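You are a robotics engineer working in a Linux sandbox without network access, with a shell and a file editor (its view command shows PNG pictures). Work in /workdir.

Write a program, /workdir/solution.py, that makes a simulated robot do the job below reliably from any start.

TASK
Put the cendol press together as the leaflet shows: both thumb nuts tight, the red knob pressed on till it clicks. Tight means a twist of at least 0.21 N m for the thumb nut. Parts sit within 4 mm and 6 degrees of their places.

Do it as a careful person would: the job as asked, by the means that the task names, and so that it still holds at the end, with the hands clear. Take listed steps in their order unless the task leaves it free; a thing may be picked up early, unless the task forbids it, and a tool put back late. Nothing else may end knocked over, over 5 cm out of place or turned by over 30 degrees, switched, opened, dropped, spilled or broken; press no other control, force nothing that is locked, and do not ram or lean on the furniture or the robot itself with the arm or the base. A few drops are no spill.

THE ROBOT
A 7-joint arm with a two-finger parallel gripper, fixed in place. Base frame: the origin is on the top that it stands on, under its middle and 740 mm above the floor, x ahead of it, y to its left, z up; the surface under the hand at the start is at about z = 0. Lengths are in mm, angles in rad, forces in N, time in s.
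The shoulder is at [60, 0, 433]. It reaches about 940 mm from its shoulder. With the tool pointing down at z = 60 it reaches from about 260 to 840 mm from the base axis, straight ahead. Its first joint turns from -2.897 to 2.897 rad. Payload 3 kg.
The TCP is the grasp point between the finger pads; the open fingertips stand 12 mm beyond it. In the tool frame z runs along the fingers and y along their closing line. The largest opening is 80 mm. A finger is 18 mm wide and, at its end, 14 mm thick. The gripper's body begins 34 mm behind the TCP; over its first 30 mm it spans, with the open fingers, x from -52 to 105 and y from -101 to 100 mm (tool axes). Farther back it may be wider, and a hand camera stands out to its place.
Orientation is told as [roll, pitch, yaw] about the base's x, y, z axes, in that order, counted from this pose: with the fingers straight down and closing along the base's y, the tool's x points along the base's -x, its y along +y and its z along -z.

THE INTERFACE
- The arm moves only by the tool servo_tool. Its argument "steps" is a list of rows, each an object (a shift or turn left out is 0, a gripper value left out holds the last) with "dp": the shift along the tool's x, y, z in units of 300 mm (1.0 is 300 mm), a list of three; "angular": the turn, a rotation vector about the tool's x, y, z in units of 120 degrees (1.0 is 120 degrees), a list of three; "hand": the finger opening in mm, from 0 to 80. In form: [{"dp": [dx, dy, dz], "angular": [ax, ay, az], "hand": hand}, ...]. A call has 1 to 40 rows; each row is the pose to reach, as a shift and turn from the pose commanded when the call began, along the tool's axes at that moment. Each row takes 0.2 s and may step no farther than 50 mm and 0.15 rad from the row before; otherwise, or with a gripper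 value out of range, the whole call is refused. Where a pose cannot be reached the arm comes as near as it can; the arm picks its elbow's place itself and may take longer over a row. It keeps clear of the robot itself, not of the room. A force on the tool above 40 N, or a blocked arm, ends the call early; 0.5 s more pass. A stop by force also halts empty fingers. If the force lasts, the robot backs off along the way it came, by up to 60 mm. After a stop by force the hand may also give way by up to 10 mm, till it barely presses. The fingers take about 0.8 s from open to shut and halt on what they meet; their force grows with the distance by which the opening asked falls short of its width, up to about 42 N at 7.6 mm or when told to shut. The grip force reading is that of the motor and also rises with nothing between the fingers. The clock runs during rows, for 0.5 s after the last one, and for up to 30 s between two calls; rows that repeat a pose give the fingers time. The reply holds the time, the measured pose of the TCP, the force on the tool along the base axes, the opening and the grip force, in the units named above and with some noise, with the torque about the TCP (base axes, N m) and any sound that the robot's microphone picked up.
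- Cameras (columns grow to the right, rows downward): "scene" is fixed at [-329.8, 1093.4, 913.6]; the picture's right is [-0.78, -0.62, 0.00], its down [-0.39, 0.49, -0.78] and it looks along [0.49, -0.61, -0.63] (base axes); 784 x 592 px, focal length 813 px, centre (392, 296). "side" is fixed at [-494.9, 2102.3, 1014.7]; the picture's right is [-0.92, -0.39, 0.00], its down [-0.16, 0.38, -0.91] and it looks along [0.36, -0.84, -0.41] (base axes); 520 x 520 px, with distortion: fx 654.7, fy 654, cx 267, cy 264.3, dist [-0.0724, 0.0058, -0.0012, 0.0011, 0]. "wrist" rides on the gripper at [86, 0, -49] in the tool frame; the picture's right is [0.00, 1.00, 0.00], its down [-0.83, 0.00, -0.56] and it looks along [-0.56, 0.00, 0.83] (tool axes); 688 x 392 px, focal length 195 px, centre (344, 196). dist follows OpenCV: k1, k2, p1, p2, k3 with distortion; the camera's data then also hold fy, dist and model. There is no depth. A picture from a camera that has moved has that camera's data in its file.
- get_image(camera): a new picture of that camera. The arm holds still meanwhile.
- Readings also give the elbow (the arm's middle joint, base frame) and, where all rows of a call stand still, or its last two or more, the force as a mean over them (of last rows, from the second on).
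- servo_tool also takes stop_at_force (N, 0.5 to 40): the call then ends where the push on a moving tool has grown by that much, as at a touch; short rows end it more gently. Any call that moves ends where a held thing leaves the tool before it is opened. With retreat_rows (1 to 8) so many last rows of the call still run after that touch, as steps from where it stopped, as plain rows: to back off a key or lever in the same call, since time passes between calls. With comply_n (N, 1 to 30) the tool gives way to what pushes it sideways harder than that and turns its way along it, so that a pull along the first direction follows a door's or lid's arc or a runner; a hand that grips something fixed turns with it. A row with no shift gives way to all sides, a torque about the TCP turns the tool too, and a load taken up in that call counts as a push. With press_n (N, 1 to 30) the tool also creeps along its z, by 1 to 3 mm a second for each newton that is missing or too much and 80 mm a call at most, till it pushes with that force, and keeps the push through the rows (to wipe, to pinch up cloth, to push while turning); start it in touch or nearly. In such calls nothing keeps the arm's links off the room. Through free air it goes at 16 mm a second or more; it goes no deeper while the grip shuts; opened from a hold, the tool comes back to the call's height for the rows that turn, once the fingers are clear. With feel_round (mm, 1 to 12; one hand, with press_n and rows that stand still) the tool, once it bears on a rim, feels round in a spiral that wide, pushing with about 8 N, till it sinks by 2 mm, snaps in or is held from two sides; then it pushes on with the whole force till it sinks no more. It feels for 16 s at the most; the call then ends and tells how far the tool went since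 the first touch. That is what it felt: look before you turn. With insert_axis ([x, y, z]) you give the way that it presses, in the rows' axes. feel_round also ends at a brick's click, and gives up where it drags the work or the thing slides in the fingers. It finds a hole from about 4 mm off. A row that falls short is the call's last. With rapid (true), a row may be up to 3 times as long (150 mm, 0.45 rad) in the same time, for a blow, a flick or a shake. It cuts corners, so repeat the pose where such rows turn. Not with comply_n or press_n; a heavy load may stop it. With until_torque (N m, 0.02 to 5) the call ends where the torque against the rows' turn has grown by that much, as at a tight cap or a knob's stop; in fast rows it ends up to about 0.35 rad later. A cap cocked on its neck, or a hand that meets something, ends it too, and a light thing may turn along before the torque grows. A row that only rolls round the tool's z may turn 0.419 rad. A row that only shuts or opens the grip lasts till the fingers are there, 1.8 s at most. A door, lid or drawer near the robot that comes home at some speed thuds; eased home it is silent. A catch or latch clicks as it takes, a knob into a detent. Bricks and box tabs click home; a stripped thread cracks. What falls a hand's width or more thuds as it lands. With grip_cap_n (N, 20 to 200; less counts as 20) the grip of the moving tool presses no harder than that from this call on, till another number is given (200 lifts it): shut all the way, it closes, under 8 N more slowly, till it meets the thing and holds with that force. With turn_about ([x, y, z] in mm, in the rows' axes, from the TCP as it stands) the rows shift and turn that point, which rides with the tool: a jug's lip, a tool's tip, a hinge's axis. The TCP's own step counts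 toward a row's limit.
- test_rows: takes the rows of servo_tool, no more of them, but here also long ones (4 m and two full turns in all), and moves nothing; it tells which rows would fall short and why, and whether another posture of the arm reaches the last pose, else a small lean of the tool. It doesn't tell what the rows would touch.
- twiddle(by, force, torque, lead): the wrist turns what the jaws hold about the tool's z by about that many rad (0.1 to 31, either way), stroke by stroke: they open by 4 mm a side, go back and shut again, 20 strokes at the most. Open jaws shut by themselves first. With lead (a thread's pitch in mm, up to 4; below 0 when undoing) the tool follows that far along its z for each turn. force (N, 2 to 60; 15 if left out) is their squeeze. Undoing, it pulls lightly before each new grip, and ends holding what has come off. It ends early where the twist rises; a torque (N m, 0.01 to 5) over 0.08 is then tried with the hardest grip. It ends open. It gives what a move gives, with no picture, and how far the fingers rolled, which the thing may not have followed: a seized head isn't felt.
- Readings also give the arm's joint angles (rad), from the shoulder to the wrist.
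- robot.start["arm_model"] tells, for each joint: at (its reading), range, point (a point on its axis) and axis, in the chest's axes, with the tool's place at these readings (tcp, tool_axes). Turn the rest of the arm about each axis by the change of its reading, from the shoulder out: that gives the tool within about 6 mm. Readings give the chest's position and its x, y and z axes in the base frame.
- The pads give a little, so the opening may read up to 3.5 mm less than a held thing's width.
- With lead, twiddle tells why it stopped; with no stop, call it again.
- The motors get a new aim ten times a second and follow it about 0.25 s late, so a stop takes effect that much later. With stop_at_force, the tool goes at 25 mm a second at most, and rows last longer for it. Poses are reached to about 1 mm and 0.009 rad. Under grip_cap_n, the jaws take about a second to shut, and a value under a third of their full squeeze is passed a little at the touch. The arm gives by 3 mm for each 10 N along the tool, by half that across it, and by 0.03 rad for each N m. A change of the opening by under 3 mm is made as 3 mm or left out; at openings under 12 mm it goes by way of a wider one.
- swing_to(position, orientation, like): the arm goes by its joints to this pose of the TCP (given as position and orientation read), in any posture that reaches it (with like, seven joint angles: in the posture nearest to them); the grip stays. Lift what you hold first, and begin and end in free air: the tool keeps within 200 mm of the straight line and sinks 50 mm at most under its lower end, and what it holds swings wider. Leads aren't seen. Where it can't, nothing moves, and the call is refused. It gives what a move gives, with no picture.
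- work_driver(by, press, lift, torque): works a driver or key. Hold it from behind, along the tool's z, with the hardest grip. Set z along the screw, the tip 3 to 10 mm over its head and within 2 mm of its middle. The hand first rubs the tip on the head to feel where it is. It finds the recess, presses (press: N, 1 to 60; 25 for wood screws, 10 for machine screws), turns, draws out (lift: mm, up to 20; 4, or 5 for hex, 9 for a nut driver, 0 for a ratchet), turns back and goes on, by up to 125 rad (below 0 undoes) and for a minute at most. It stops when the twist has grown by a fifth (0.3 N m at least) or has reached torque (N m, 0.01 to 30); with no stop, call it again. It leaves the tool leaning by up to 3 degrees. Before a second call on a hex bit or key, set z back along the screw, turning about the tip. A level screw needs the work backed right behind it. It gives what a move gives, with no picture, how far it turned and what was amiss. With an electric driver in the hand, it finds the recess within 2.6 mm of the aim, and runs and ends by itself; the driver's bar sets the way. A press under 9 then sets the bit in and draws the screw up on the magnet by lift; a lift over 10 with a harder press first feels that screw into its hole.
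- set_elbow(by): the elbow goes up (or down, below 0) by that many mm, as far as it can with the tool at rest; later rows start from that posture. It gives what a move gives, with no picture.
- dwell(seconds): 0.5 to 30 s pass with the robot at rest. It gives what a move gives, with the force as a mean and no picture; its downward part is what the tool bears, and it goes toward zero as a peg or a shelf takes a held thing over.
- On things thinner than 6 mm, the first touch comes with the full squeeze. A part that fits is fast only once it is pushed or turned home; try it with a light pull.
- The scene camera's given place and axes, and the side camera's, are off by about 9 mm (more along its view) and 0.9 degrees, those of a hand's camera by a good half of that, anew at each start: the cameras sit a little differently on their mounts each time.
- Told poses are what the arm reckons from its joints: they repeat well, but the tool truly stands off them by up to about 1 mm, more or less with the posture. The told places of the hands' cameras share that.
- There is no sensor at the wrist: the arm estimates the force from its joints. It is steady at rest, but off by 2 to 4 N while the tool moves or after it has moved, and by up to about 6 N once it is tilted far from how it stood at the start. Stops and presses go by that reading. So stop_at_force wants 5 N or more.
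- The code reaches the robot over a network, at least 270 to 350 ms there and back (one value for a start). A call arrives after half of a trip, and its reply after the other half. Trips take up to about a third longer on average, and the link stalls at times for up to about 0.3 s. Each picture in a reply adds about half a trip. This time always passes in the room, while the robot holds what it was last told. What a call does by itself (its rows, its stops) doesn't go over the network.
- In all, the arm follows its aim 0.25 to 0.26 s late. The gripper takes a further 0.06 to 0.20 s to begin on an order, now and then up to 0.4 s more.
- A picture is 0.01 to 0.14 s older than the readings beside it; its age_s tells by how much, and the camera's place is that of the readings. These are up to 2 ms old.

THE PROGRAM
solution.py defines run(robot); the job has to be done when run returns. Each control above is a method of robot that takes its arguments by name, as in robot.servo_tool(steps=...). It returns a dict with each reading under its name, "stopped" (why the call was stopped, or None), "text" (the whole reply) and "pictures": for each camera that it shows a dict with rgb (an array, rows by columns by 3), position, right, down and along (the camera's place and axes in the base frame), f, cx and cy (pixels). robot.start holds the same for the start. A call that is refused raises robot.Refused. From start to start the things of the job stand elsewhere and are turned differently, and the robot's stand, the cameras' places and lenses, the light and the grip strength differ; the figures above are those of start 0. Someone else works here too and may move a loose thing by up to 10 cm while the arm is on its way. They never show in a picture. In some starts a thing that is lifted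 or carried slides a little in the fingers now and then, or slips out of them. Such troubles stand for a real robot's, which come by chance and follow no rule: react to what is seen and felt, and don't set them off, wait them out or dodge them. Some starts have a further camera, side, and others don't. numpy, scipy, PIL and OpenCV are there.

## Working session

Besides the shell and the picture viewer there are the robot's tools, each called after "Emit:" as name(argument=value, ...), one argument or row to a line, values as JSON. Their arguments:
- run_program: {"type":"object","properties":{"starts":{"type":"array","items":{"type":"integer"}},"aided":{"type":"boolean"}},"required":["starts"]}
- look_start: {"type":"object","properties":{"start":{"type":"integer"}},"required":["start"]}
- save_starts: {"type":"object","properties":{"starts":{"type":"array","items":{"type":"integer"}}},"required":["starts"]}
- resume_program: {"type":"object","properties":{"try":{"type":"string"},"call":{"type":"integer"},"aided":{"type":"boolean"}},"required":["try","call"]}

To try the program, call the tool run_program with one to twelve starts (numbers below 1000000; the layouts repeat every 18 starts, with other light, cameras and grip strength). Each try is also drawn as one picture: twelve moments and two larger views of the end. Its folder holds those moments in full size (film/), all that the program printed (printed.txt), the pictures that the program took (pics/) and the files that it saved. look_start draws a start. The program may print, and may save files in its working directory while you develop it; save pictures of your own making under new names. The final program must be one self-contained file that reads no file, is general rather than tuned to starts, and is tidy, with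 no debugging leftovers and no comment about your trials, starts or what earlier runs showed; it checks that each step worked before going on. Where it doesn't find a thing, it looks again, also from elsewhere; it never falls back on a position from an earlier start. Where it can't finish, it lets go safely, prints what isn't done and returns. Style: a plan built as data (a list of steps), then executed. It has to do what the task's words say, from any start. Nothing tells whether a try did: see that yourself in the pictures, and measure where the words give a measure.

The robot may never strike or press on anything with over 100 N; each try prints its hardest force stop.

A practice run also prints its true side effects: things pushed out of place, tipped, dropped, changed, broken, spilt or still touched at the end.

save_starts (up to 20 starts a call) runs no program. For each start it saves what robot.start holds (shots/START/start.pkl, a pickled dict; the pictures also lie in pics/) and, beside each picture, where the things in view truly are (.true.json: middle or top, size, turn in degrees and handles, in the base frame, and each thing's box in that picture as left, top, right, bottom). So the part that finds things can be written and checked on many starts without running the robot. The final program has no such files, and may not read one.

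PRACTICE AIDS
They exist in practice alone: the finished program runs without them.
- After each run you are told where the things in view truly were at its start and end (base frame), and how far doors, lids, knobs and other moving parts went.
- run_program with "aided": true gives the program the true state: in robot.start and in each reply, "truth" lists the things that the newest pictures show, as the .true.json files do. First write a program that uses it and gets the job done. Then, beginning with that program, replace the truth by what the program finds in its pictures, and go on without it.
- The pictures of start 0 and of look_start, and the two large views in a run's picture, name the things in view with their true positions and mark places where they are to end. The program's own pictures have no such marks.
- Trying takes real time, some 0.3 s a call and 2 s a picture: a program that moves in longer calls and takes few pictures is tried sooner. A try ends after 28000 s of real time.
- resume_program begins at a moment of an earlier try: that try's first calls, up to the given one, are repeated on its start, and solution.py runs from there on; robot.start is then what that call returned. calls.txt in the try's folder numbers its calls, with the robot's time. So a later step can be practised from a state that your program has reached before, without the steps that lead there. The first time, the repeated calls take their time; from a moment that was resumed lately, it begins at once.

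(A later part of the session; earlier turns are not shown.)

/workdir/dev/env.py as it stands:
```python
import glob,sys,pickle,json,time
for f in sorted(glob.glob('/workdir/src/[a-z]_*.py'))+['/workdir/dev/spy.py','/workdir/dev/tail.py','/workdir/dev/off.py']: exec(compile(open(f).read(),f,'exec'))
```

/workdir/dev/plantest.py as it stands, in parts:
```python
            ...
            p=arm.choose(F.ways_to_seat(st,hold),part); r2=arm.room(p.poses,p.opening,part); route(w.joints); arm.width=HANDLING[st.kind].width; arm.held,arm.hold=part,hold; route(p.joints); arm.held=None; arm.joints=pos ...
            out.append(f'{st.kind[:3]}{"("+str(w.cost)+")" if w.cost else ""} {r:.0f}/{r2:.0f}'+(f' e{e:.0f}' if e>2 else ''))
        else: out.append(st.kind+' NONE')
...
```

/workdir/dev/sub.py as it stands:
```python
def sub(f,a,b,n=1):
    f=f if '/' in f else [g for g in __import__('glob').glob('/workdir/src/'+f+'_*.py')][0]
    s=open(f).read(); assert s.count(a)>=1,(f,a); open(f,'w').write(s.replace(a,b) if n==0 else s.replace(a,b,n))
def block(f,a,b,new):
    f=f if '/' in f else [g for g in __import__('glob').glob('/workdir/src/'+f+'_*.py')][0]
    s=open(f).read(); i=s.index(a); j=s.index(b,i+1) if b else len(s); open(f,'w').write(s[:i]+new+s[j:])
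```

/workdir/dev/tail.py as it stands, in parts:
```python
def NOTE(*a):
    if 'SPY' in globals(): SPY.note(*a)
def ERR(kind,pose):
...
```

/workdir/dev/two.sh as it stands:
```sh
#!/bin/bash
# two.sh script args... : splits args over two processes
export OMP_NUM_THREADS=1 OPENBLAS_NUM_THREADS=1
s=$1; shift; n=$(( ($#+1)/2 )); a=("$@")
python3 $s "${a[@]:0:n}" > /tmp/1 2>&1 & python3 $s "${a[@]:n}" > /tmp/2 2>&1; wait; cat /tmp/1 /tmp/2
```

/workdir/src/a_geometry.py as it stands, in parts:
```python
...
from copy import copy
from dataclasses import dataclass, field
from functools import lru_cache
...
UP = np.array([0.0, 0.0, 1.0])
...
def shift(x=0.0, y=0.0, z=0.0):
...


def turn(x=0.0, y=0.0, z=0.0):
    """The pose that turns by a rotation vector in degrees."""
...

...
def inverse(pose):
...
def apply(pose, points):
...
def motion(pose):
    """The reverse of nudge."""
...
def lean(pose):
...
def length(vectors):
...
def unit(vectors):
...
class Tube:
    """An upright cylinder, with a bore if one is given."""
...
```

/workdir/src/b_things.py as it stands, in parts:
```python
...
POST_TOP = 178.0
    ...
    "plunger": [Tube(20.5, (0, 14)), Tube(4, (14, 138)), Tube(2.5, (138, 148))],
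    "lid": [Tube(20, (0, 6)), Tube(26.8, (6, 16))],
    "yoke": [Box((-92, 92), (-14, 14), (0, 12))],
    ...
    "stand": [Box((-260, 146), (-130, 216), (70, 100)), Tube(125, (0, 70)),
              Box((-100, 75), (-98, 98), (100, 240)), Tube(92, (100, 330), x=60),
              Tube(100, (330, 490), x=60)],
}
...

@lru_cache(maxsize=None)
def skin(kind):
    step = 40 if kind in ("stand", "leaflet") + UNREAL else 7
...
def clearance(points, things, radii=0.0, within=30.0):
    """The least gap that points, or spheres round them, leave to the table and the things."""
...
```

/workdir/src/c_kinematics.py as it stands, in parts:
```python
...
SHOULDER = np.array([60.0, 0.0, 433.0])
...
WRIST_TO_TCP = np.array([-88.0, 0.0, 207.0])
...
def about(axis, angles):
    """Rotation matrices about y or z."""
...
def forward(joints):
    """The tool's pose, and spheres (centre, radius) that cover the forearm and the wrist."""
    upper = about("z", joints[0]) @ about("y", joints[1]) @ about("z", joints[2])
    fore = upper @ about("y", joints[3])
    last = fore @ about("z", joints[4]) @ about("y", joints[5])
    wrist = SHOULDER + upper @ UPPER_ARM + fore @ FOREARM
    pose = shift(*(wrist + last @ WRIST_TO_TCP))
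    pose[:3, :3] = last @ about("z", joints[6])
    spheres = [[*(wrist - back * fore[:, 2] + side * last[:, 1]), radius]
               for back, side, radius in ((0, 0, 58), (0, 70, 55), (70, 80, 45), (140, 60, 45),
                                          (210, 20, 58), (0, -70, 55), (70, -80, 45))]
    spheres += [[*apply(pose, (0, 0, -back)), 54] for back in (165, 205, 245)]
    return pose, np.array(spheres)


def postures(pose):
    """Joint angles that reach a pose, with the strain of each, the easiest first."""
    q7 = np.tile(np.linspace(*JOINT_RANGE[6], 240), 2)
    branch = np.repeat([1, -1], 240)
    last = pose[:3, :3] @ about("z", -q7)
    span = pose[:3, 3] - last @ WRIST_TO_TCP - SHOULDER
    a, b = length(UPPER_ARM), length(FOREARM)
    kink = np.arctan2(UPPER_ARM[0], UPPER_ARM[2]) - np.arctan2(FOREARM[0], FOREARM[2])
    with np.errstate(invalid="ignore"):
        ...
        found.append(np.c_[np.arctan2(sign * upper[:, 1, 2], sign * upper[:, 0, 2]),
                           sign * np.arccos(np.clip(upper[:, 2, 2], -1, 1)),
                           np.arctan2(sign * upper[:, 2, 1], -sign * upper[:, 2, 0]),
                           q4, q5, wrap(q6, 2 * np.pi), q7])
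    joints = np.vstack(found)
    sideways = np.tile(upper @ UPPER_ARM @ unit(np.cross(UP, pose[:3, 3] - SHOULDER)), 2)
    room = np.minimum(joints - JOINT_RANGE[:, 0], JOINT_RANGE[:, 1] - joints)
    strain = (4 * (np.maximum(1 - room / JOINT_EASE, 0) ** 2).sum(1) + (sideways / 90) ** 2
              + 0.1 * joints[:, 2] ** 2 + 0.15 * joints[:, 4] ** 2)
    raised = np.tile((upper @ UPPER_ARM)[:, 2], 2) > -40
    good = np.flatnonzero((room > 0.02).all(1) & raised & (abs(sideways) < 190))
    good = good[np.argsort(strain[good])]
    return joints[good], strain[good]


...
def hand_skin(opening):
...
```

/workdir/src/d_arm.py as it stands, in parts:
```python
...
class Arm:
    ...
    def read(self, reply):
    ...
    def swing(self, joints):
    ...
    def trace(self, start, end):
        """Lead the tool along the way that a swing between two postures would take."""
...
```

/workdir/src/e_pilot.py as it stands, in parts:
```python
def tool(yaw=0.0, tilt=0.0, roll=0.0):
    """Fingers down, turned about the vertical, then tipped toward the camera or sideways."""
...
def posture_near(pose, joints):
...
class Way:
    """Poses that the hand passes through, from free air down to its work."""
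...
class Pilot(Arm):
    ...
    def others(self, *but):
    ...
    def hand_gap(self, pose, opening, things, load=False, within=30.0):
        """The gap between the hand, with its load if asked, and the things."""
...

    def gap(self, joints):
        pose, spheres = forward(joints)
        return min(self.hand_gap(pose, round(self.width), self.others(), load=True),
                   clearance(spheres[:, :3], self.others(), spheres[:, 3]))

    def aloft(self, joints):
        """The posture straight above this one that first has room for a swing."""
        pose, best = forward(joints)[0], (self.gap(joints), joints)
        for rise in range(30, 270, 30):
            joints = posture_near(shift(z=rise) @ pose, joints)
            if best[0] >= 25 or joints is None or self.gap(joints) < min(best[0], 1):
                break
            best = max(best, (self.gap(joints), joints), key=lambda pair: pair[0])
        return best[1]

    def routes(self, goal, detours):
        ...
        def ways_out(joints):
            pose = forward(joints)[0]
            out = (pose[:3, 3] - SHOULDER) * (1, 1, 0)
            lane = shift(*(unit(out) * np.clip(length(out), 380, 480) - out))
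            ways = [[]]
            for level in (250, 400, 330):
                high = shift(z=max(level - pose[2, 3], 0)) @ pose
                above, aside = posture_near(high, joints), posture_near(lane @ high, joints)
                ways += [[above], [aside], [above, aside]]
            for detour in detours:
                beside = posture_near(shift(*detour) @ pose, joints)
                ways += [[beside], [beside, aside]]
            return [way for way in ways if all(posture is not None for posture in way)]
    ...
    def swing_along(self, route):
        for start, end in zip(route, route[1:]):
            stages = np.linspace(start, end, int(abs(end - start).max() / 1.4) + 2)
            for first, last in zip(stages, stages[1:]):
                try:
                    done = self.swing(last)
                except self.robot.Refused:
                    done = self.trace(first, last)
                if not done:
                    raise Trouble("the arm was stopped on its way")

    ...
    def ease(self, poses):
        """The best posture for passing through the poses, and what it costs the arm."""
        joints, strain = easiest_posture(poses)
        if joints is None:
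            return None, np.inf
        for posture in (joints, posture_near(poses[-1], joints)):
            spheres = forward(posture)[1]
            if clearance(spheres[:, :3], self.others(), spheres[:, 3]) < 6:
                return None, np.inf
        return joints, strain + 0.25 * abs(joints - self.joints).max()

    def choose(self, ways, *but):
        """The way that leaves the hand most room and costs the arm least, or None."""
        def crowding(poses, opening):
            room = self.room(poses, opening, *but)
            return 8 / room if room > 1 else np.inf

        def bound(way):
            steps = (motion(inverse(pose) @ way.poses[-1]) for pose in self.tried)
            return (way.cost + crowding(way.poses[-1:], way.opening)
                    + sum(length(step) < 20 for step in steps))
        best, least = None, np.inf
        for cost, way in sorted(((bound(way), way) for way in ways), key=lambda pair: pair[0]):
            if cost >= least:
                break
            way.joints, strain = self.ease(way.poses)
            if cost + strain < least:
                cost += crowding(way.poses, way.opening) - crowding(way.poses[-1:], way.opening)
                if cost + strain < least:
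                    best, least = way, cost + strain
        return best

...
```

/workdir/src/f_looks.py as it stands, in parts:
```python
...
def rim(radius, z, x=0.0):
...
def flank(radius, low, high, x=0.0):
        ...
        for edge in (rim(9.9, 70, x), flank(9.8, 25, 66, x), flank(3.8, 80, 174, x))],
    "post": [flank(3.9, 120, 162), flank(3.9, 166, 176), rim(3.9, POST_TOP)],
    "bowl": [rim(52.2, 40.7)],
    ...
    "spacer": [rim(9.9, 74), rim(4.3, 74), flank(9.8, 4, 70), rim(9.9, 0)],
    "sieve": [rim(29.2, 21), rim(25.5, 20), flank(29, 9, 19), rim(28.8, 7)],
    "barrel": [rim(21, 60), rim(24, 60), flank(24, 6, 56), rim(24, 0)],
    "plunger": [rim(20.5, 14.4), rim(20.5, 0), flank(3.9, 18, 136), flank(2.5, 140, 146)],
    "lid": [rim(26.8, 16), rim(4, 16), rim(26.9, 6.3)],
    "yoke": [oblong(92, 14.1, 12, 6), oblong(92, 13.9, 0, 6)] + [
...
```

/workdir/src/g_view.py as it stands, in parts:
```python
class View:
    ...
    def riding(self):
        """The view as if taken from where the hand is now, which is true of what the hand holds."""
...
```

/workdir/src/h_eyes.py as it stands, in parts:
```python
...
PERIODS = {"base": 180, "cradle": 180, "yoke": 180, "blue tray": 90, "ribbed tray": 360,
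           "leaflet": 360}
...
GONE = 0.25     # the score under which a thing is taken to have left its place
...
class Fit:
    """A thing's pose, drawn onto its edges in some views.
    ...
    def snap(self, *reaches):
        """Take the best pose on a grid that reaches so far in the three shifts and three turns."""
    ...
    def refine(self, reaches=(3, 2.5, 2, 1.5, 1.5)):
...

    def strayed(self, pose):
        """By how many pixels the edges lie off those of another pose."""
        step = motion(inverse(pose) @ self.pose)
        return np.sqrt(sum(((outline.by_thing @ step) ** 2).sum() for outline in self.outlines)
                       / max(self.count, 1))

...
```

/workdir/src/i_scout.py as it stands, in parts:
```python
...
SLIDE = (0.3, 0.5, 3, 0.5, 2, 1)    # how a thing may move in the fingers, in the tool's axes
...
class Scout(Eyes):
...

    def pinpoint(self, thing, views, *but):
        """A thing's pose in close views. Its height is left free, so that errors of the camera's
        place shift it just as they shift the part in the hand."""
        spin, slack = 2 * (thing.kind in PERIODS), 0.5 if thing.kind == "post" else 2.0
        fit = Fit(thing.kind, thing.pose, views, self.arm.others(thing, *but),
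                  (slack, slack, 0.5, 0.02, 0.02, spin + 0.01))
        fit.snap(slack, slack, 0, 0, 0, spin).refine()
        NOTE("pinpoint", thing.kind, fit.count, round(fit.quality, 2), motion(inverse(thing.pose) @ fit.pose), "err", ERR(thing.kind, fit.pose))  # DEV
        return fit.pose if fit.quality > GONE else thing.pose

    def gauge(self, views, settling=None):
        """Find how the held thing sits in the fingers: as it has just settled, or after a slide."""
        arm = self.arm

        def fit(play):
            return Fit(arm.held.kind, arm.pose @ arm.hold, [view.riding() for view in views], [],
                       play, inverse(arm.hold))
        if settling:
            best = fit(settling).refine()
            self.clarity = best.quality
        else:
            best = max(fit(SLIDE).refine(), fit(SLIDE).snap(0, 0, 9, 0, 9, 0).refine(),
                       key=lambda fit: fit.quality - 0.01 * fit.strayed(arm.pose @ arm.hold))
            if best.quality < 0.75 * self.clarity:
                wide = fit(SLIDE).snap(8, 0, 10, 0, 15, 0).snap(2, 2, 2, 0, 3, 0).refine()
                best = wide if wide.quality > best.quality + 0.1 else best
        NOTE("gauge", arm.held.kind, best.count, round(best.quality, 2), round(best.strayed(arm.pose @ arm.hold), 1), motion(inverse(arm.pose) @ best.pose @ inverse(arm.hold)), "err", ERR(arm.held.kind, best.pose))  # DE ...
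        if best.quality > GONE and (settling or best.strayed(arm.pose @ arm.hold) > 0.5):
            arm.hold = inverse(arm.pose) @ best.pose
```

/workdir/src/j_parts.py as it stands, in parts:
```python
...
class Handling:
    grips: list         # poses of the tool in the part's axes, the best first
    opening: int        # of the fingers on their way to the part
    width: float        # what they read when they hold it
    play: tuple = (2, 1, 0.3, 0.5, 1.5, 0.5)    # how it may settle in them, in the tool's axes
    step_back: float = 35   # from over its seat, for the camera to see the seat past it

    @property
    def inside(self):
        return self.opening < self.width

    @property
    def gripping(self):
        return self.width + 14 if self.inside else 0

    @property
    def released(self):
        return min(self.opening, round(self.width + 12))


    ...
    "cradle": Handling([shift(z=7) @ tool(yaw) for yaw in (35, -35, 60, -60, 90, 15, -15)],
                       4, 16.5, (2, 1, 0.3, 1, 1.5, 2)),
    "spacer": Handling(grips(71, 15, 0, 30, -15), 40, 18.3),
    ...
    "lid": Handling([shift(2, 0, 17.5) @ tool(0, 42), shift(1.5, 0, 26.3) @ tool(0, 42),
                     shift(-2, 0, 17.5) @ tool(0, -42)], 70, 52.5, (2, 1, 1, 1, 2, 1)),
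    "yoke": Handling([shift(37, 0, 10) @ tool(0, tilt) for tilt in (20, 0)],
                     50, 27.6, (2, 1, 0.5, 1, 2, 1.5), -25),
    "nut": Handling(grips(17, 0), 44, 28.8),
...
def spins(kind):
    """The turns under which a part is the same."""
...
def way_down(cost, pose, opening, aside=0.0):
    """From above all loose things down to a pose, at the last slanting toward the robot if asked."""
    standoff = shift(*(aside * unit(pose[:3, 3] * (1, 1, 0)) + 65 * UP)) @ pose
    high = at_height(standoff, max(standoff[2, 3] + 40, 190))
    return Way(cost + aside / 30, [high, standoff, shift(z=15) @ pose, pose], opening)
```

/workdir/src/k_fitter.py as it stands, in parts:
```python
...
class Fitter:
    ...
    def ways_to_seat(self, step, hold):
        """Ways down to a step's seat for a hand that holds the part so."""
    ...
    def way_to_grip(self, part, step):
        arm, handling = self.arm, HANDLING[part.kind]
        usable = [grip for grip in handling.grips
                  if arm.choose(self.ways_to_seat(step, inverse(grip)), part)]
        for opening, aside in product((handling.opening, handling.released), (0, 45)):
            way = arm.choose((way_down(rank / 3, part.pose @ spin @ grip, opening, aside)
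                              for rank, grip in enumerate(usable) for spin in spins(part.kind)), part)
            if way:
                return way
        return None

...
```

View /workdir/v/a.png

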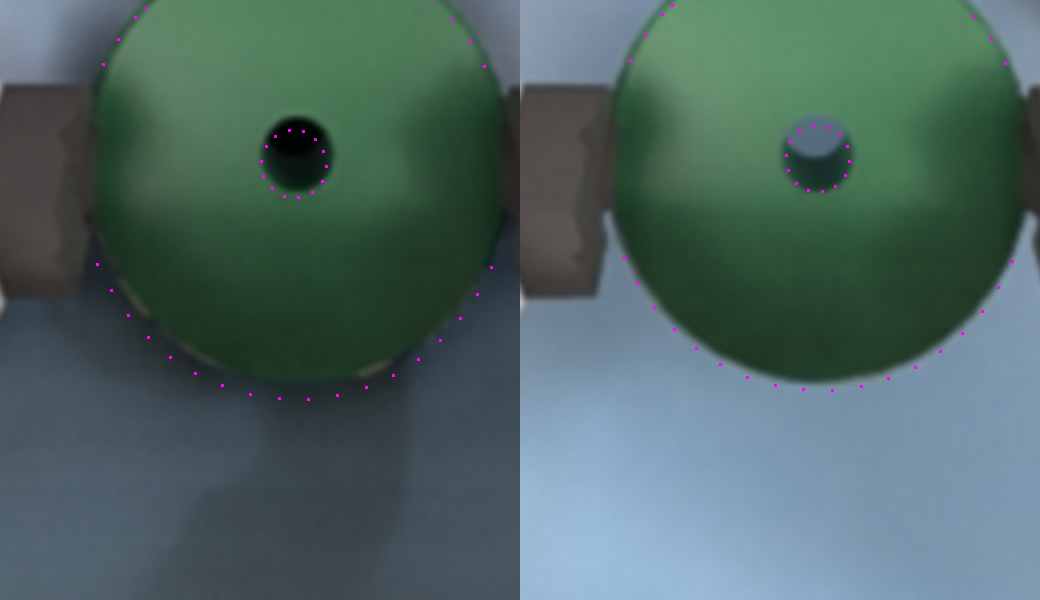

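```bash
cd /workdir && cat > /tmp/e.py <<'E'
exec(open('/workdir/dev/sub.py').read())
# models
sub('b','"lid": [Tube(20, (0, 6)), Tube(26.8, (6, 16))]','"lid": [Tube(20, (0, 6), 4.3), Tube(26.8, (6, 16), 4.3)]')
sub('b','''Tube(92, (100, 330), x=60),
              Tube(100, (330, 490), x=60)]''','''Tube(99, (100, 300), x=60),
              Tube(112, (300, 490), x=60)]''')
sub('f','"lid": [rim(26.8, 16), rim(4, 16), rim(26.9, 6.3)]','"lid": [rim(26.8, 16), rim(4.3, 16), rim(4.3, 0), rim(26.9, 6.3)]')
sub('f','"post": [flank(3.9, 120, 162), flank(3.9, 166, 176), rim(3.9, POST_TOP)]','"post": [flank(3.9, 120, 150), flank(3.9, 154, 164), flank(3.9, 166, 176), rim(3.9, POST_TOP)]')
sub('f','flank(29, 9, 19), rim(28.8, 7)]','flank(29, 9, 19), rim(28.8, 7), rim(21.5, 0)]')
# kinematics
sub('c','''@lru_cache(maxsize=None)
def hand_solids''','''def leaned_out(pose):
    """The pose, leaned away from the robot until the arm need not fold up to reach it."""
    axis = unit(np.cross(UP, pose[:3, 3] - SHOULDER))
    for angle in range(0, 45, 3):
        leaned = shift(*pose[:3, 3]) @ turn(*(angle * axis)) @ shift(*-pose[:3, 3]) @ pose
        shoulder = apply(inverse(leaned), SHOULDER)
        if length(WRIST_TO_TCP + (length(shoulder[:2]), 0, shoulder[2])) > 240:
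            break
    return leaned


@lru_cache(maxsize=None)
def hand_solids''')
sub('c','0.15 * joints[:, 4] ** 2','0.3 * joints[:, 4] ** 2')
sub('j','''    return Way(cost + aside / 30, [high, standoff, shift(z=15) @ pose, pose], opening)''','''    return Way(cost + aside / 30,
               [leaned_out(high), leaned_out(standoff), shift(z=15) @ pose, pose], opening)''')
sub('e','posture_near(shift(z=rise) @ pose, joints)','posture_near(leaned_out(shift(z=rise) @ pose), joints)')
sub('e','''                above, aside = posture_near(high, joints), posture_near(lane @ high, joints)''','''                above, aside = (posture_near(leaned_out(via), joints) for via in (high, lane @ high))''')
sub('e','''                    done = self.swing(last)
                except self.robot.Refused:
                    done = self.trace(first, last)
''','''                    done = self.swing(last) or ("robot's body" in self.reply["stopped"]
                                                and self.trace(self.joints, last))
                except self.robot.Refused:
                    done = self.trace(first, last)
''')
sub('e','''                if cost + strain < least:
                    best, least = way, cost + strain
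        return best''','''                if cost + strain < least:
                    best, least = way, cost + strain
        return best and replace(best, cost=least)''')
sub('a','from dataclasses import dataclass, field','from dataclasses import dataclass, replace')
block('k','        usable = [grip','            if way:','''        at_seat = [arm.choose(self.ways_to_seat(step, inverse(grip)), part) for grip in handling.grips]
        usable = [(rank / 3 + way.cost, grip)
                  for rank, (grip, way) in enumerate(zip(handling.grips, at_seat)) if way]
        for opening, aside in product((handling.opening, handling.released), (0, 45)):
            way = arm.choose((way_down(cost, part.pose @ spin @ grip, opening, aside)
                              for cost, grip in usable for spin in spins(part.kind)), part)
''')
# fits
block('i','    def pinpoint(',None,'''    def pinpoint(self, thing, views, *but):
        """A thing's pose in close views. Its height is left free, so that errors of the camera's
        place shift it just as they shift the part in the hand."""
        slack = {"post": 0.6, "base": 0.6}.get(thing.kind, 2.0)
        spin = slack * (thing.kind in PERIODS)
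        fit = Fit(thing.kind, thing.pose, views, self.arm.others(thing, *but),
                  (slack, slack, 0.5, 0.02, 0.02, spin / 2 + 0.01))
        fit = fit.or_snapped(0.05, 2, 2, 0, 0, 0, 2 * spin)
        NOTE("pinpoint", thing.kind, fit.count, round(fit.quality, 2), motion(inverse(thing.pose) @ fit.pose), "err", ERR(thing.kind, fit.pose))  # DEV
        return fit.pose if fit.quality > 0.4 else thing.pose

    def gauge(self, views, settling=None):
        """Find how the held thing sits in the fingers: as it has just settled, or after a slide."""
        arm, before = self.arm, self.arm.pose @ self.arm.hold
        start = (arm.held.kind, before, [view.riding() for view in views], [])
        if settling:
            fit = Fit(*start, settling).or_snapped(0.05, 6, 6, 0, 0, 0, 0)
            self.clarity = fit.quality
        else:
            fit = Fit(*start, SLIDE, inverse(arm.hold)).or_snapped(0.08, 0, 0, 9, 0, 0, 0)
            if fit.quality < 0.8 * self.clarity:
                wide = Fit(*start, SLIDE, inverse(arm.hold))
                wide.snap(8, 0, 10, 0, 16, 0).snap(2, 2, 2, 0, 3, 0).refine()
                fit = wide if wide.quality > fit.quality + 0.1 else fit
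        NOTE("gauge", arm.held.kind, fit.count, round(fit.quality, 2), round(fit.strayed(before), 1), motion(inverse(arm.pose) @ fit.pose @ inverse(arm.hold)), "err", ERR(arm.held.kind, fit.pose))  # DEV
        if fit.quality > GONE and (settling or fit.strayed(before) > 0.5):
            arm.hold = inverse(arm.pose) @ fit.pose


''')
sub('h','''    def strayed(self''','''    def or_snapped(self, margin, *reaches):
        """The refined fit, or one refined after a snap if that is better by the margin."""
        other = copy(self).snap(*reaches).refine()
        return other if other.quality > self.refine().quality + margin else self

    def strayed(self''')
sub('j','''    play: tuple = (2, 1, 0.3, 0.5, 1.5, 0.5)    # how it may settle in them, in the tool's axes''','''    play: tuple = (2, 2, 0.3, 0.7, 0.7, 1.5)    # how it may shift and turn as they shut''')
sub('j','''                       4, 16.5, (2, 1, 0.3, 1, 1.5, 2)),''','''                       4, 16.5),''')
sub('j','70, 52.5, (2, 1, 1, 1, 2, 1))','70, 51.5)')
sub('j','50, 27.6, (2, 1, 0.5, 1, 2, 1.5), -25)','50, 27.6, step_back=-25)')
E
python3 /tmp/e.py; dev/two.sh dev/plantest.py $(seq 0 17)
```

```text
0 bow(2.534272147133637) 14/14|cra(24.704976868805463) 8/3 e19|spa(3.2419254443722894) 14/7|spa(3.1711551269768954) 14/7|sie(8.617372859664057) 3/2|bar(2.5438239787416665) 14/14|plu(2.0141571019813194) 14/14|lid(3.4202008785890285) 11/5|NOHOOK|yok(8.753837744465663) 8/5 e5|nut(4.546645782907979) 5/8|nut NONE|kno(7.80386241882689) 2/14 28s
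1 bow(2.153493342955441) 14/14|cra(15.030029357577414) 9/14 e12|spa(3.605557617589742) 12/7|spa(2.9909364110686667) 14/7|sie(7.744862919137812) 3/2|bar(1.7897932529321374) 14/14|plu(1.832877649543026) 14/14|lid(4.599956453058229) 11/5|HOOK x0 r1.8|yok(5.479476463565561) 8/5 e2|nut(3.8040851594439453) 5/8|nut(3.5070448561376484) 5/8|kno(1.823314581994226) 10/14 26s
2 bow(2.8039193083266007) 14/14|cradle NONE|spa(3.518648288935568) 14/7|spa(3.055617200806793) 14/7|sie(8.715409605666188) 3/2|bar(2.5214534416157846) 14/14|plu(2.336681470996538) 14/14|lid(3.45996953259391) 11/5|HOOK x0 r1.4|yok(4.218593122306255) 8/5|nut(10.124025755023567) 5/8|nut(4.4206322694919375) 5/8|kno(2.1378509580707608) 9/14 26s
3 bow(2.943593618925637) 14/14|cra(24.446478198037816) 2/14 e17|spa(3.4784259937612747) 14/7|spa(3.267468676497949) 14/7|sie(8.490994655929098) 3/2|bar(2.482796368283517) 14/14|plu(2.317671363690695) 14/14|lid(4.634043320020183) 11/5|HOOK x0 r1.8|yok(5.07465989027592) 8/5|nut(3.841597028797132) 5/8|nut(9.92000887784005) 5/8|kno(3.634328604711241) 5/14 29s
4 bow(2.990399372863974) 14/14|cra(25.08146910536639) 5/3 e18|spa(3.039285866903211) 14/7|spa(3.192039679869578) 14/7|sie(8.133606479136825) 3/2|bar(1.9394038450005224) 14/14|plu(2.228489112813395) 14/14|lid(4.47213601735469) 11/5|NOHOOK|yok(20.684764881028823) 5/5 e16|nut(3.6229968587189165) 5/8|nut(11.531513075016985) 5/8|kno(2.6928529109205166) 10/14 31s
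5 bow(2.6628008513091275) 14/14|cra(23.487832894881315) 10/3 e16|spa(3.0544640190517875) 14/7|spa(3.1497793511382586) 14/7|sie(8.373123633915762) 3/2|bar(2.595060558391795) 14/14|plu(2.3341149994670896) 14/14|lid(3.4872514043932767) 11/5|HOOK x-15 r1.7|yok(8.672797477133916) 8/5 e5|nut(3.6310748980739325) 5/8|nut(11.206062957748127) 5/8|kno(3.3673848612052195) 7/14 32s
6 bow(3.7049779478523055) 14/14|cradle NONE|spa(3.615471894037687) 14/7|spa(2.9987935982327114) 14/7|sie(8.593057438076801) 3/2|bar(2.4600380626235427) 14/14|plu(2.314451832794758) 14/14|lid(4.734643965447263) 11/5|yok(31.276094457145938) 1/5 e20|nut(9.419230647897244) 5/8|nut(4.452396778829847) 5/8|kno(1.927414129129167) 9/14 26s
7 bow(2.5134006556116697) 14/14|cra(17.98437144812278) 10/3 e12|spa(3.5044113378868715) 14/7|spa(2.9837521386941233) 14/7|sie(6.397799100683564) 3/3|bar(1.8208984607000738) 14/14|plu(1.7527364285285283) 14/14|lid(3.3251484905330786) 11/5|HOOK x70 r2.2|yok(5.742690561674893) 6/5 e2|nut(4.208497517324912) 5/8|nut(3.531027203820628) 5/8|kno(2.582235729883628) 9/14 27s
8 bow(2.4912325669200834) 14/14|cra(22.83043391158976) 10/3 e16|spa(3.0595128142531647) 14/7|spa(3.119009478904873) 14/7|sie(8.33856287223861) 3/2|bar(2.042060329411391) 14/14|plu(2.134243495958505) 14/14|lid(4.451736303482563) 11/5|NOHOOK|yok(8.637034102863502) 8/5 e5|nut(3.768201608394542) 5/8|nut(7.445342347084267) 5/8|kno(1.9589867137592347) 10/14 30s
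9 bow(2.3133361627454865) 14/14|cra(23.58927230032795) 4/14 e18|spa(3.1265833705256543) 14/7|spa(3.097605242154119) 14/7|sie(8.298751194872782) 3/2|bar(2.4439489753703705) 14/14|plu(2.296297059523398) 14/14|lid(3.3692478146605493) 11/5|HOOK x0 r1.8|yok(5.382401643804695) 8/5 e2|nut(3.680802418652919) 5/8|nut(10.202694939519263) 5/8|kno(2.94291304916036) 8/14 26s
10 bow(1.8974290746513436) 14/14|cra(22.23721652051667) 10/14 e20|spa(3.3612157201528516) 14/7|spa(2.8431993754871745) 14/7|sie(5.258193117307684) 6/3|bar(2.0103145215288354) 14/14|plu(1.8534569589923537) 14/14|lid(3.684662236840385) 9/5|HOOK x0 r1.8|yok(4.502757918289979) 6/5|nut(3.881134233453497) 5/8|nut(4.067693677417768) 5/8|kno(1.7761610482412078) 9/14 24s
11 bow(2.8195391265446683) 14/14|cradle NONE|spa(3.3949728962662005) 13/7|spa(3.243033177485622) 14/7|sie(8.553672877613163) 3/2|bar(2.5038285554245503) 14/14|plu(2.3196033034475168) 14/14|lid(4.817621182832522) 11/5|HOOK x1 r1.8|yok(4.864918611806562) 8/5|nut(3.7501533105070943) 5/8|nut(9.654104289459376) 5/8|kno(2.8641459872746418) 9/14 24s
12 bow(2.195572581524811) 14/14|cra(19.1152950548307) 2/14 e14|spa(3.17007707479803) 14/7|spa(2.977488966880405) 14/7|sie(7.771555524995458) 5/2|bar(1.8366689471934894) 14/14|plu(1.8128699647077335) 14/14|lid(4.556071164364567) 11/5|HOOK x-1 r1.8|yok(6.086232605739401) 8/5 e3|nut(4.425374193836852) 5/8|nut(3.7411598033014135) 5/8|kno(1.7726648083216046) 9/14 28s
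13 bow(3.075343731634879) 14/14|cra(18.094648914252623) 2/14 e13|spa(3.000331746028898) 14/7|spa(3.103929777763203) 14/7|sie(5.5647235862895394) 6/3|bar(1.940547351005631) 14/14|plu(1.8716941094979145) 14/14|lid(3.397523135678406) 11/5|HOOK x0 r1.8|yok(5.4883098141358095) 8/5 e2|nut(3.4069176899886857) 5/8|nut(5.490962129791633) 5/8|kno(1.7944190414614969) 10/14 28s
14 bow(2.7766535071521687) 11/14|cra(21.86942021887225) 9/14 e19|spa(3.191833396731073) 14/7|spa(3.0076851569176517) 14/7|sie(5.891226441150449) 5/3|bar(2.004943482397521) 14/14|plu(1.8802246211603921) 14/14|lid(3.4239025586148815) 11/5|HOOK x0 r1.8|yok(5.804593423829338) 8/5 e2|nut(10.913929554057521) 5/8|nut(4.560759436332976) 5/8|kno(1.8224367097962733) 10/14 28s
15 bow(2.755097308372176) 12/14|cra(6.931309014311503) 9/14|spa(3.3365400437011674) 14/7|spa(2.959583145476228) 14/7|sie(9.058878887112082) 3/3|bar(2.7296061283534434) 14/11|plu(1.6051241618326195) 14/14|lid(3.3584908707842502) 11/5|yok(34.21183293089446) 1/5 e22|nut(7.330395952525299) 5/8|nut(4.043770333634302) 5/8|kno(2.8822891455966344) 5/14 27s
16 bow(2.0345520793798544) 14/14|cra(23.604637564157677) 7/3 e16|spa(3.1621827288002784) 14/7|spa(2.9909271624870395) 14/7|sie(8.08615085598028) 3/2|bar(1.8571252181907574) 14/14|plu(2.0655360948153385) 14/14|lid(5.74874534850233) 4/5|HOOK x-14 r1.5|yok(8.84079331352051) 8/5 e5|nut(3.498925941510839) 5/8|nut(3.983435566082618) 5/8|kno(1.899903582624385) 10/14 27s
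17 bow(2.722242626319762) 13/14|cra(23.321497819602136) 5/3 e17|spa(3.27976559217149) 14/7|spa(3.141065265691079) 14/7|sie(8.515778749115649) 3/2|bar(2.726425066865947) 14/14|plu(2.3064639348663363) 14/14|lid(3.3884127663896777) 11/5|HOOK x70 r2.2|yok(5.889221359228271) 6/5 e2|nut(3.8896643102801933) 5/8|nut(10.739882254587666) 5/8|kno(3.782429494192665) 5/14 29s
```

```bash
cd /workdir && sed -i 's/{"("+str(w.cost)+")" if w.cost else ""}//' dev/plantest.py && cat > /tmp/g.py <<'E'
exec(open('/workdir/dev/vis.py').read())
ok=set();bad=set()
for f in glob.glob('/workdir/runs/0[23]*/log.txt'):
    for l in open(f):
        m=re.search(r' q\[([^\]]*)\]',l)
        if m: (bad if "robot's body" in l else ok).add(tuple(map(float,m[1].split(','))))
def seg(P,a,b):
    a=np.array(a,float);d=np.array(b)-a; t=np.clip((P-a)@d/(d@d),0,1); return length(P-a-t[:,None]*d)
def g(q):
    p,sp=forward(np.array(q)); back=inverse(shift(*SHOULDER)@turn(z=np.degrees(q[0])))
    f=lambda P:np.minimum(seg(apply(back,P),(0,-75,0),(0,75,0)),seg(apply(back,P),(0,0,-330),(0,0,0)))-55
    return np.r_[f(apply(p,hand_skin(40))).min(),f(sp[:,:3])-sp[:,3]]
ok=list(ok); G=np.array([g(q) for q in ok]); print(len(ok),G.min(0).round(),np.percentile(G,.5,0).round())
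for q in bad: print(q,g(q).round())
for j in (0,1,3,8,9,10): print(j,ok[G[:,j].argmin()])
E
python3 /tmp/g.py
```

```text
3783 [  7.  28.  32.   8.  38.  81. -22. -58.  20.  10.   9.] [33. 52. 52. 32. 53. 90. 22. -2. 41. 29. 26.]
(0.43, -0.28, -0.71, 2.97, 2.5, -0.16, 0.28) [ 55.  82. 116. 118. 115. 115.  78.  71.  33.  11.  -0.]
(0.4, 0.69, -0.18, 2.71, 0.43, 0.86, -0.24) [ 45. 136. 169. 203. 210. 195. 126. 148. 142. 177. 211.]
(0.4, -0.32, -0.69, 2.97, 2.5, -0.19, 0.27) [ 55.  84. 117. 119. 116. 116.  79.  73.  31.  11.   2.]
(-0.12, -0.59, 0.92, 3.03, 0.82, 0.66, -3.44) [145.  51.  95.  99.  96.  97.  38.  29. 137. 137. 143.]
(1.3, 0.26, -1.5, 2.89, -2.27, -0.28, -0.44) [ 57.  74.  36.  17.  41.  88. 131. 137.  55.  37.  28.]
(0.31, -0.3, -0.76, 2.93, 2.82, -0.18, -0.21) [ 50.  91. 107. 106. 106. 115. 104. 102.  33.  12.   2.]
(-0.08, -0.61, 0.93, 3.04, 0.83, 0.67, -3.41) [142.  48.  92.  96.  94.  94.  35.  26. 133. 133. 140.]
(0.37, 0.68, -0.17, 2.72, 0.41, 0.85, -0.22) [ 43. 134. 166. 200. 208. 193. 124. 148. 141. 175. 210.]
(1.29, 0.27, -1.49, 2.88, -2.25, -0.28, -0.43) [ 59.  77.  37.  19.  42.  90. 135. 141.  59.  41.  33.]
(1.32, -0.8, -1.11, 3.03, -1.01, 0.86, -2.28) [106.  42.  15.   0.  25.  73.  95. 101. 119. 120. 128.]
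(-0.08, -0.61, 0.93, 3.03, 0.83, 0.67, -3.41) [144.  51.  95.  99.  96.  96.  37.  28. 136. 136. 142.]
(0.38, 0.68, -0.17, 2.71, 0.41, 0.85, -0.23) [ 48. 138. 170. 203. 210. 195. 128. 151. 145. 180. 214.]
(0.3, -0.3, -0.76, 2.93, 2.82, -0.18, -0.21) [ 50.  91. 107. 106. 106. 115. 104. 102.  33.  12.   2.]
0 (0.91, -0.21, -0.74, 2.81, 2.85, -0.5, -2.18)
1 (-1.37, -1.36, 1.6, 3.04, 1.58, 1.36, -0.88)
3 (1.87, 0.17, -1.67, 2.83, -1.49, 0.21, -0.34)
8 (2.0, 0.25, -1.95, 2.88, -2.56, -0.43, -0.56)
9 (0.39, -0.47, -0.67, 2.96, 2.52, -0.36, 0.24)
10 (0.33, -0.42, -0.67, 2.95, 2.61, -0.29, 0.1)
```

```bash
cd /workdir && cat > /tmp/e.py <<'E'
exec(open('/workdir/dev/sub.py').read())
sub('b','''Tube(99, (100, 300), x=60),
              Tube(112, (300, 490), x=60)]''','''Tube(99, (100, 245), x=60),
              Tube(72, (245, 490), x=60)]''')
sub('c','''(210, 20, 58), (0, -70, 55), (70, -80, 45))]''','''(210, 20, 58))]''')
sub('c','''def postures(pose):''','''def shoulder_gap(joints):
    """The gap that the wrist and the hand leave to the arm's own shoulder."""
    pose, spheres = forward(joints)
    points = np.vstack([spheres[:, :3], apply(pose, hand_skin(0))]) - SHOULDER
    axis = about("z", joints[0])[:, 1]
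    gaps = length(points - np.clip(points @ axis, -75, 75)[:, None] * axis) - 55
    return min((gaps[:len(spheres)] - spheres[:, 3]).min(), gaps.min() - 5)


def postures(pose):''')
sub('e','''    def gap(self, joints):
        pose, spheres = forward(joints)
        return min(self.hand_gap(pose, round(self.width), self.others(), load=True),
                   clearance(spheres[:, :3], self.others(), spheres[:, 3]))
''','''    def wrist_gap(self, joints):
        spheres = forward(joints)[1]
        return min(clearance(spheres[:, :3], self.others(), spheres[:, 3]), shoulder_gap(joints))

    def gap(self, joints):
        return min(self.hand_gap(forward(joints)[0], round(self.width), self.others(), load=True),
                   self.wrist_gap(joints))
''')
sub('e','''        if joints is None:
            return None, np.inf
        for posture in (joints, posture_near(poses[-1], joints)):
            spheres = forward(posture)[1]
            if clearance(spheres[:, :3], self.others(), spheres[:, 3]) < 6:
                return None, np.inf
        return joints, strain + 0.25 * abs(joints - self.joints).max()''','''        gap = 0 if joints is None else min(map(self.wrist_gap, (joints, posture_near(poses[-1], joints))))
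        if gap < 6:
            return None, np.inf
        return joints, strain + 30 / gap - 1 + 0.25 * abs(joints - self.joints).max()''')
E
python3 /tmp/e.py; cat > /tmp/g.py <<'E'
exec(open('/workdir/dev/vis.py').read())
for yaw in (0,30,55):
    w=way_down(0,shift(263,10,26)@tool(yaw),4)
    for p in w.poses:
        j,e=postures(p); print(yaw,p[2,3],round(180-lean(p)),j[0],e[0].round(1))
E
python3 /tmp/g.py; grep -h -A3 "STEP cradle" runs/037_start[45]/log.txt | grep -c x; for s in 4 5; do sed -n '/STEP cradle/,/cradle_side/p' runs/037_start$s/log.txt | grep -E "servo" | sed 's/ F\[.*q\[/ q[/' | cut -c1-150 | tail -7; done
```

```text
0 190.0 33 [-0.03 -0.09  0.08  2.94  0.01  0.87  0.04] 0.7
0 91.0 27 [ 0.06  0.32 -0.01  2.93  0.01  0.36  0.04] 0.4
0 41.0 0 [ 0.58  0.64 -0.21  2.7   2.54  0.23 -2.14] 4.4
0 26.0 0 [ 0.57  0.7  -0.2   2.66  2.58  0.25 -2.19] 4.8
30 190.0 33 [-0.06 -0.09  0.12  2.94  0.02  0.87 -0.49] 0.7
30 91.0 27 [ 0.07  0.32 -0.01  2.93  0.02  0.36 -0.49] 0.4
30 41.0 0 [ 0.58  0.64 -0.21  2.7   2.54  0.22 -2.67] 4.4
30 26.0 0 [ 0.58  0.7  -0.21  2.66  2.57  0.25 -2.69] 4.8
55 190.0 33 [-0.01 -0.09  0.06  2.94  0.01  0.87 -0.92] 0.7
55 91.0 27 [ 0.06  0.32 -0.01  2.93  0.01  0.36 -0.92] 0.4
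55 41.0 0 [ 0.59  0.64 -0.21  2.7   2.54  0.23 -3.1 ] 4.4
55 26.0 0 [-0.48  0.7   0.21  2.66 -2.57  0.25  1.31] 4.8
0
85 t146.8 servo11 {'stop_at_force': 10} p[258.3,20.7,40.7] o[0.002,0.0,-2.665] q[-0.44,0.64,0.22,2.7,-2.56,0.23,-1.31]  
86 t148.6 servo5 {'stop_at_force': 9} p[258.8,20.2,26.3] o[0.002,0.0,-2.665] q[-0.44,0.7,0.22,2.68,-2.58,0.26,-1.3]  
88 t154.9 servo1 {'grip_cap_n': 200} p[258.6,20.2,26.4] o[0.002,0.0,-2.665] q[-0.44,0.7,0.22,2.68,-2.57,0.26,-1.3]  {'mean force': [1.41,-0.69,0.77]}
90 t156.6 servo2  p[258.3,20.6,40.5] o[0.002,0.0,-2.665] q[-0.44,0.64,0.22,2.7,-2.56,0.24,-1.31]  
91 t158.8 servo7  p[257.8,20.5,90.5] o[0.002,0.0,-2.665] q[-0.36,0.43,0.15,2.8,-2.47,0.1,-1.37]  
97 t170.2 servo2  p[262.7,278.5,198.2] o[0.0,-0.009,-2.716] q[0.93,-0.03,0.01,2.89,0.02,0.29,-2.64]  
98 t172.3 servo4  p[249.7,222.3,208.1] o[-0.005,-0.007,-2.714] q[0.24,-0.26,0.8,3.03,0.59,0.36,-3.1]  
75 t136.6 servo5 {'stop_at_force': 9} p[263.0,10.5,25.7] o[0.0,-0.003,-0.524] q[0.67,0.71,-0.26,2.68,2.52,0.28,-1.54]  
77 t143.2 servo1 {'grip_cap_n': 200} p[263.0,10.5,25.8] o[0.0,-0.003,-0.524] q[0.67,0.71,-0.26,2.68,2.52,0.28,-1.54]  {'mean force': [-1.45,0.72,1.41]
79 t145.0 servo2  p[262.9,10.9,40.9] o[0.0,-0.003,-0.524] q[0.66,0.65,-0.25,2.71,2.5,0.25,-1.53]  
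80 t147.4 servo7  p[262.7,10.3,90.1] o[-0.002,-0.003,-0.524] q[0.61,0.44,-0.21,2.8,2.39,0.12,-1.45]  
82 t152.6 servo14  p[261.4,10.3,249.1] o[0.001,-0.002,-0.529] q[0.91,-0.21,-0.74,2.81,2.85,-0.5,-2.18]  
86 t161.2 servo2  p[260.6,256.3,197.3] o[0.003,-0.002,2.676] q[0.86,-0.07,0.05,2.95,0.02,0.26,-1.78]  
87 t163.7 servo4  p[209.2,231.4,207.8] o[0.0,0.0,2.675] q[0.12,-0.46,1.21,3.03,1.02,0.51,-2.34]  
```

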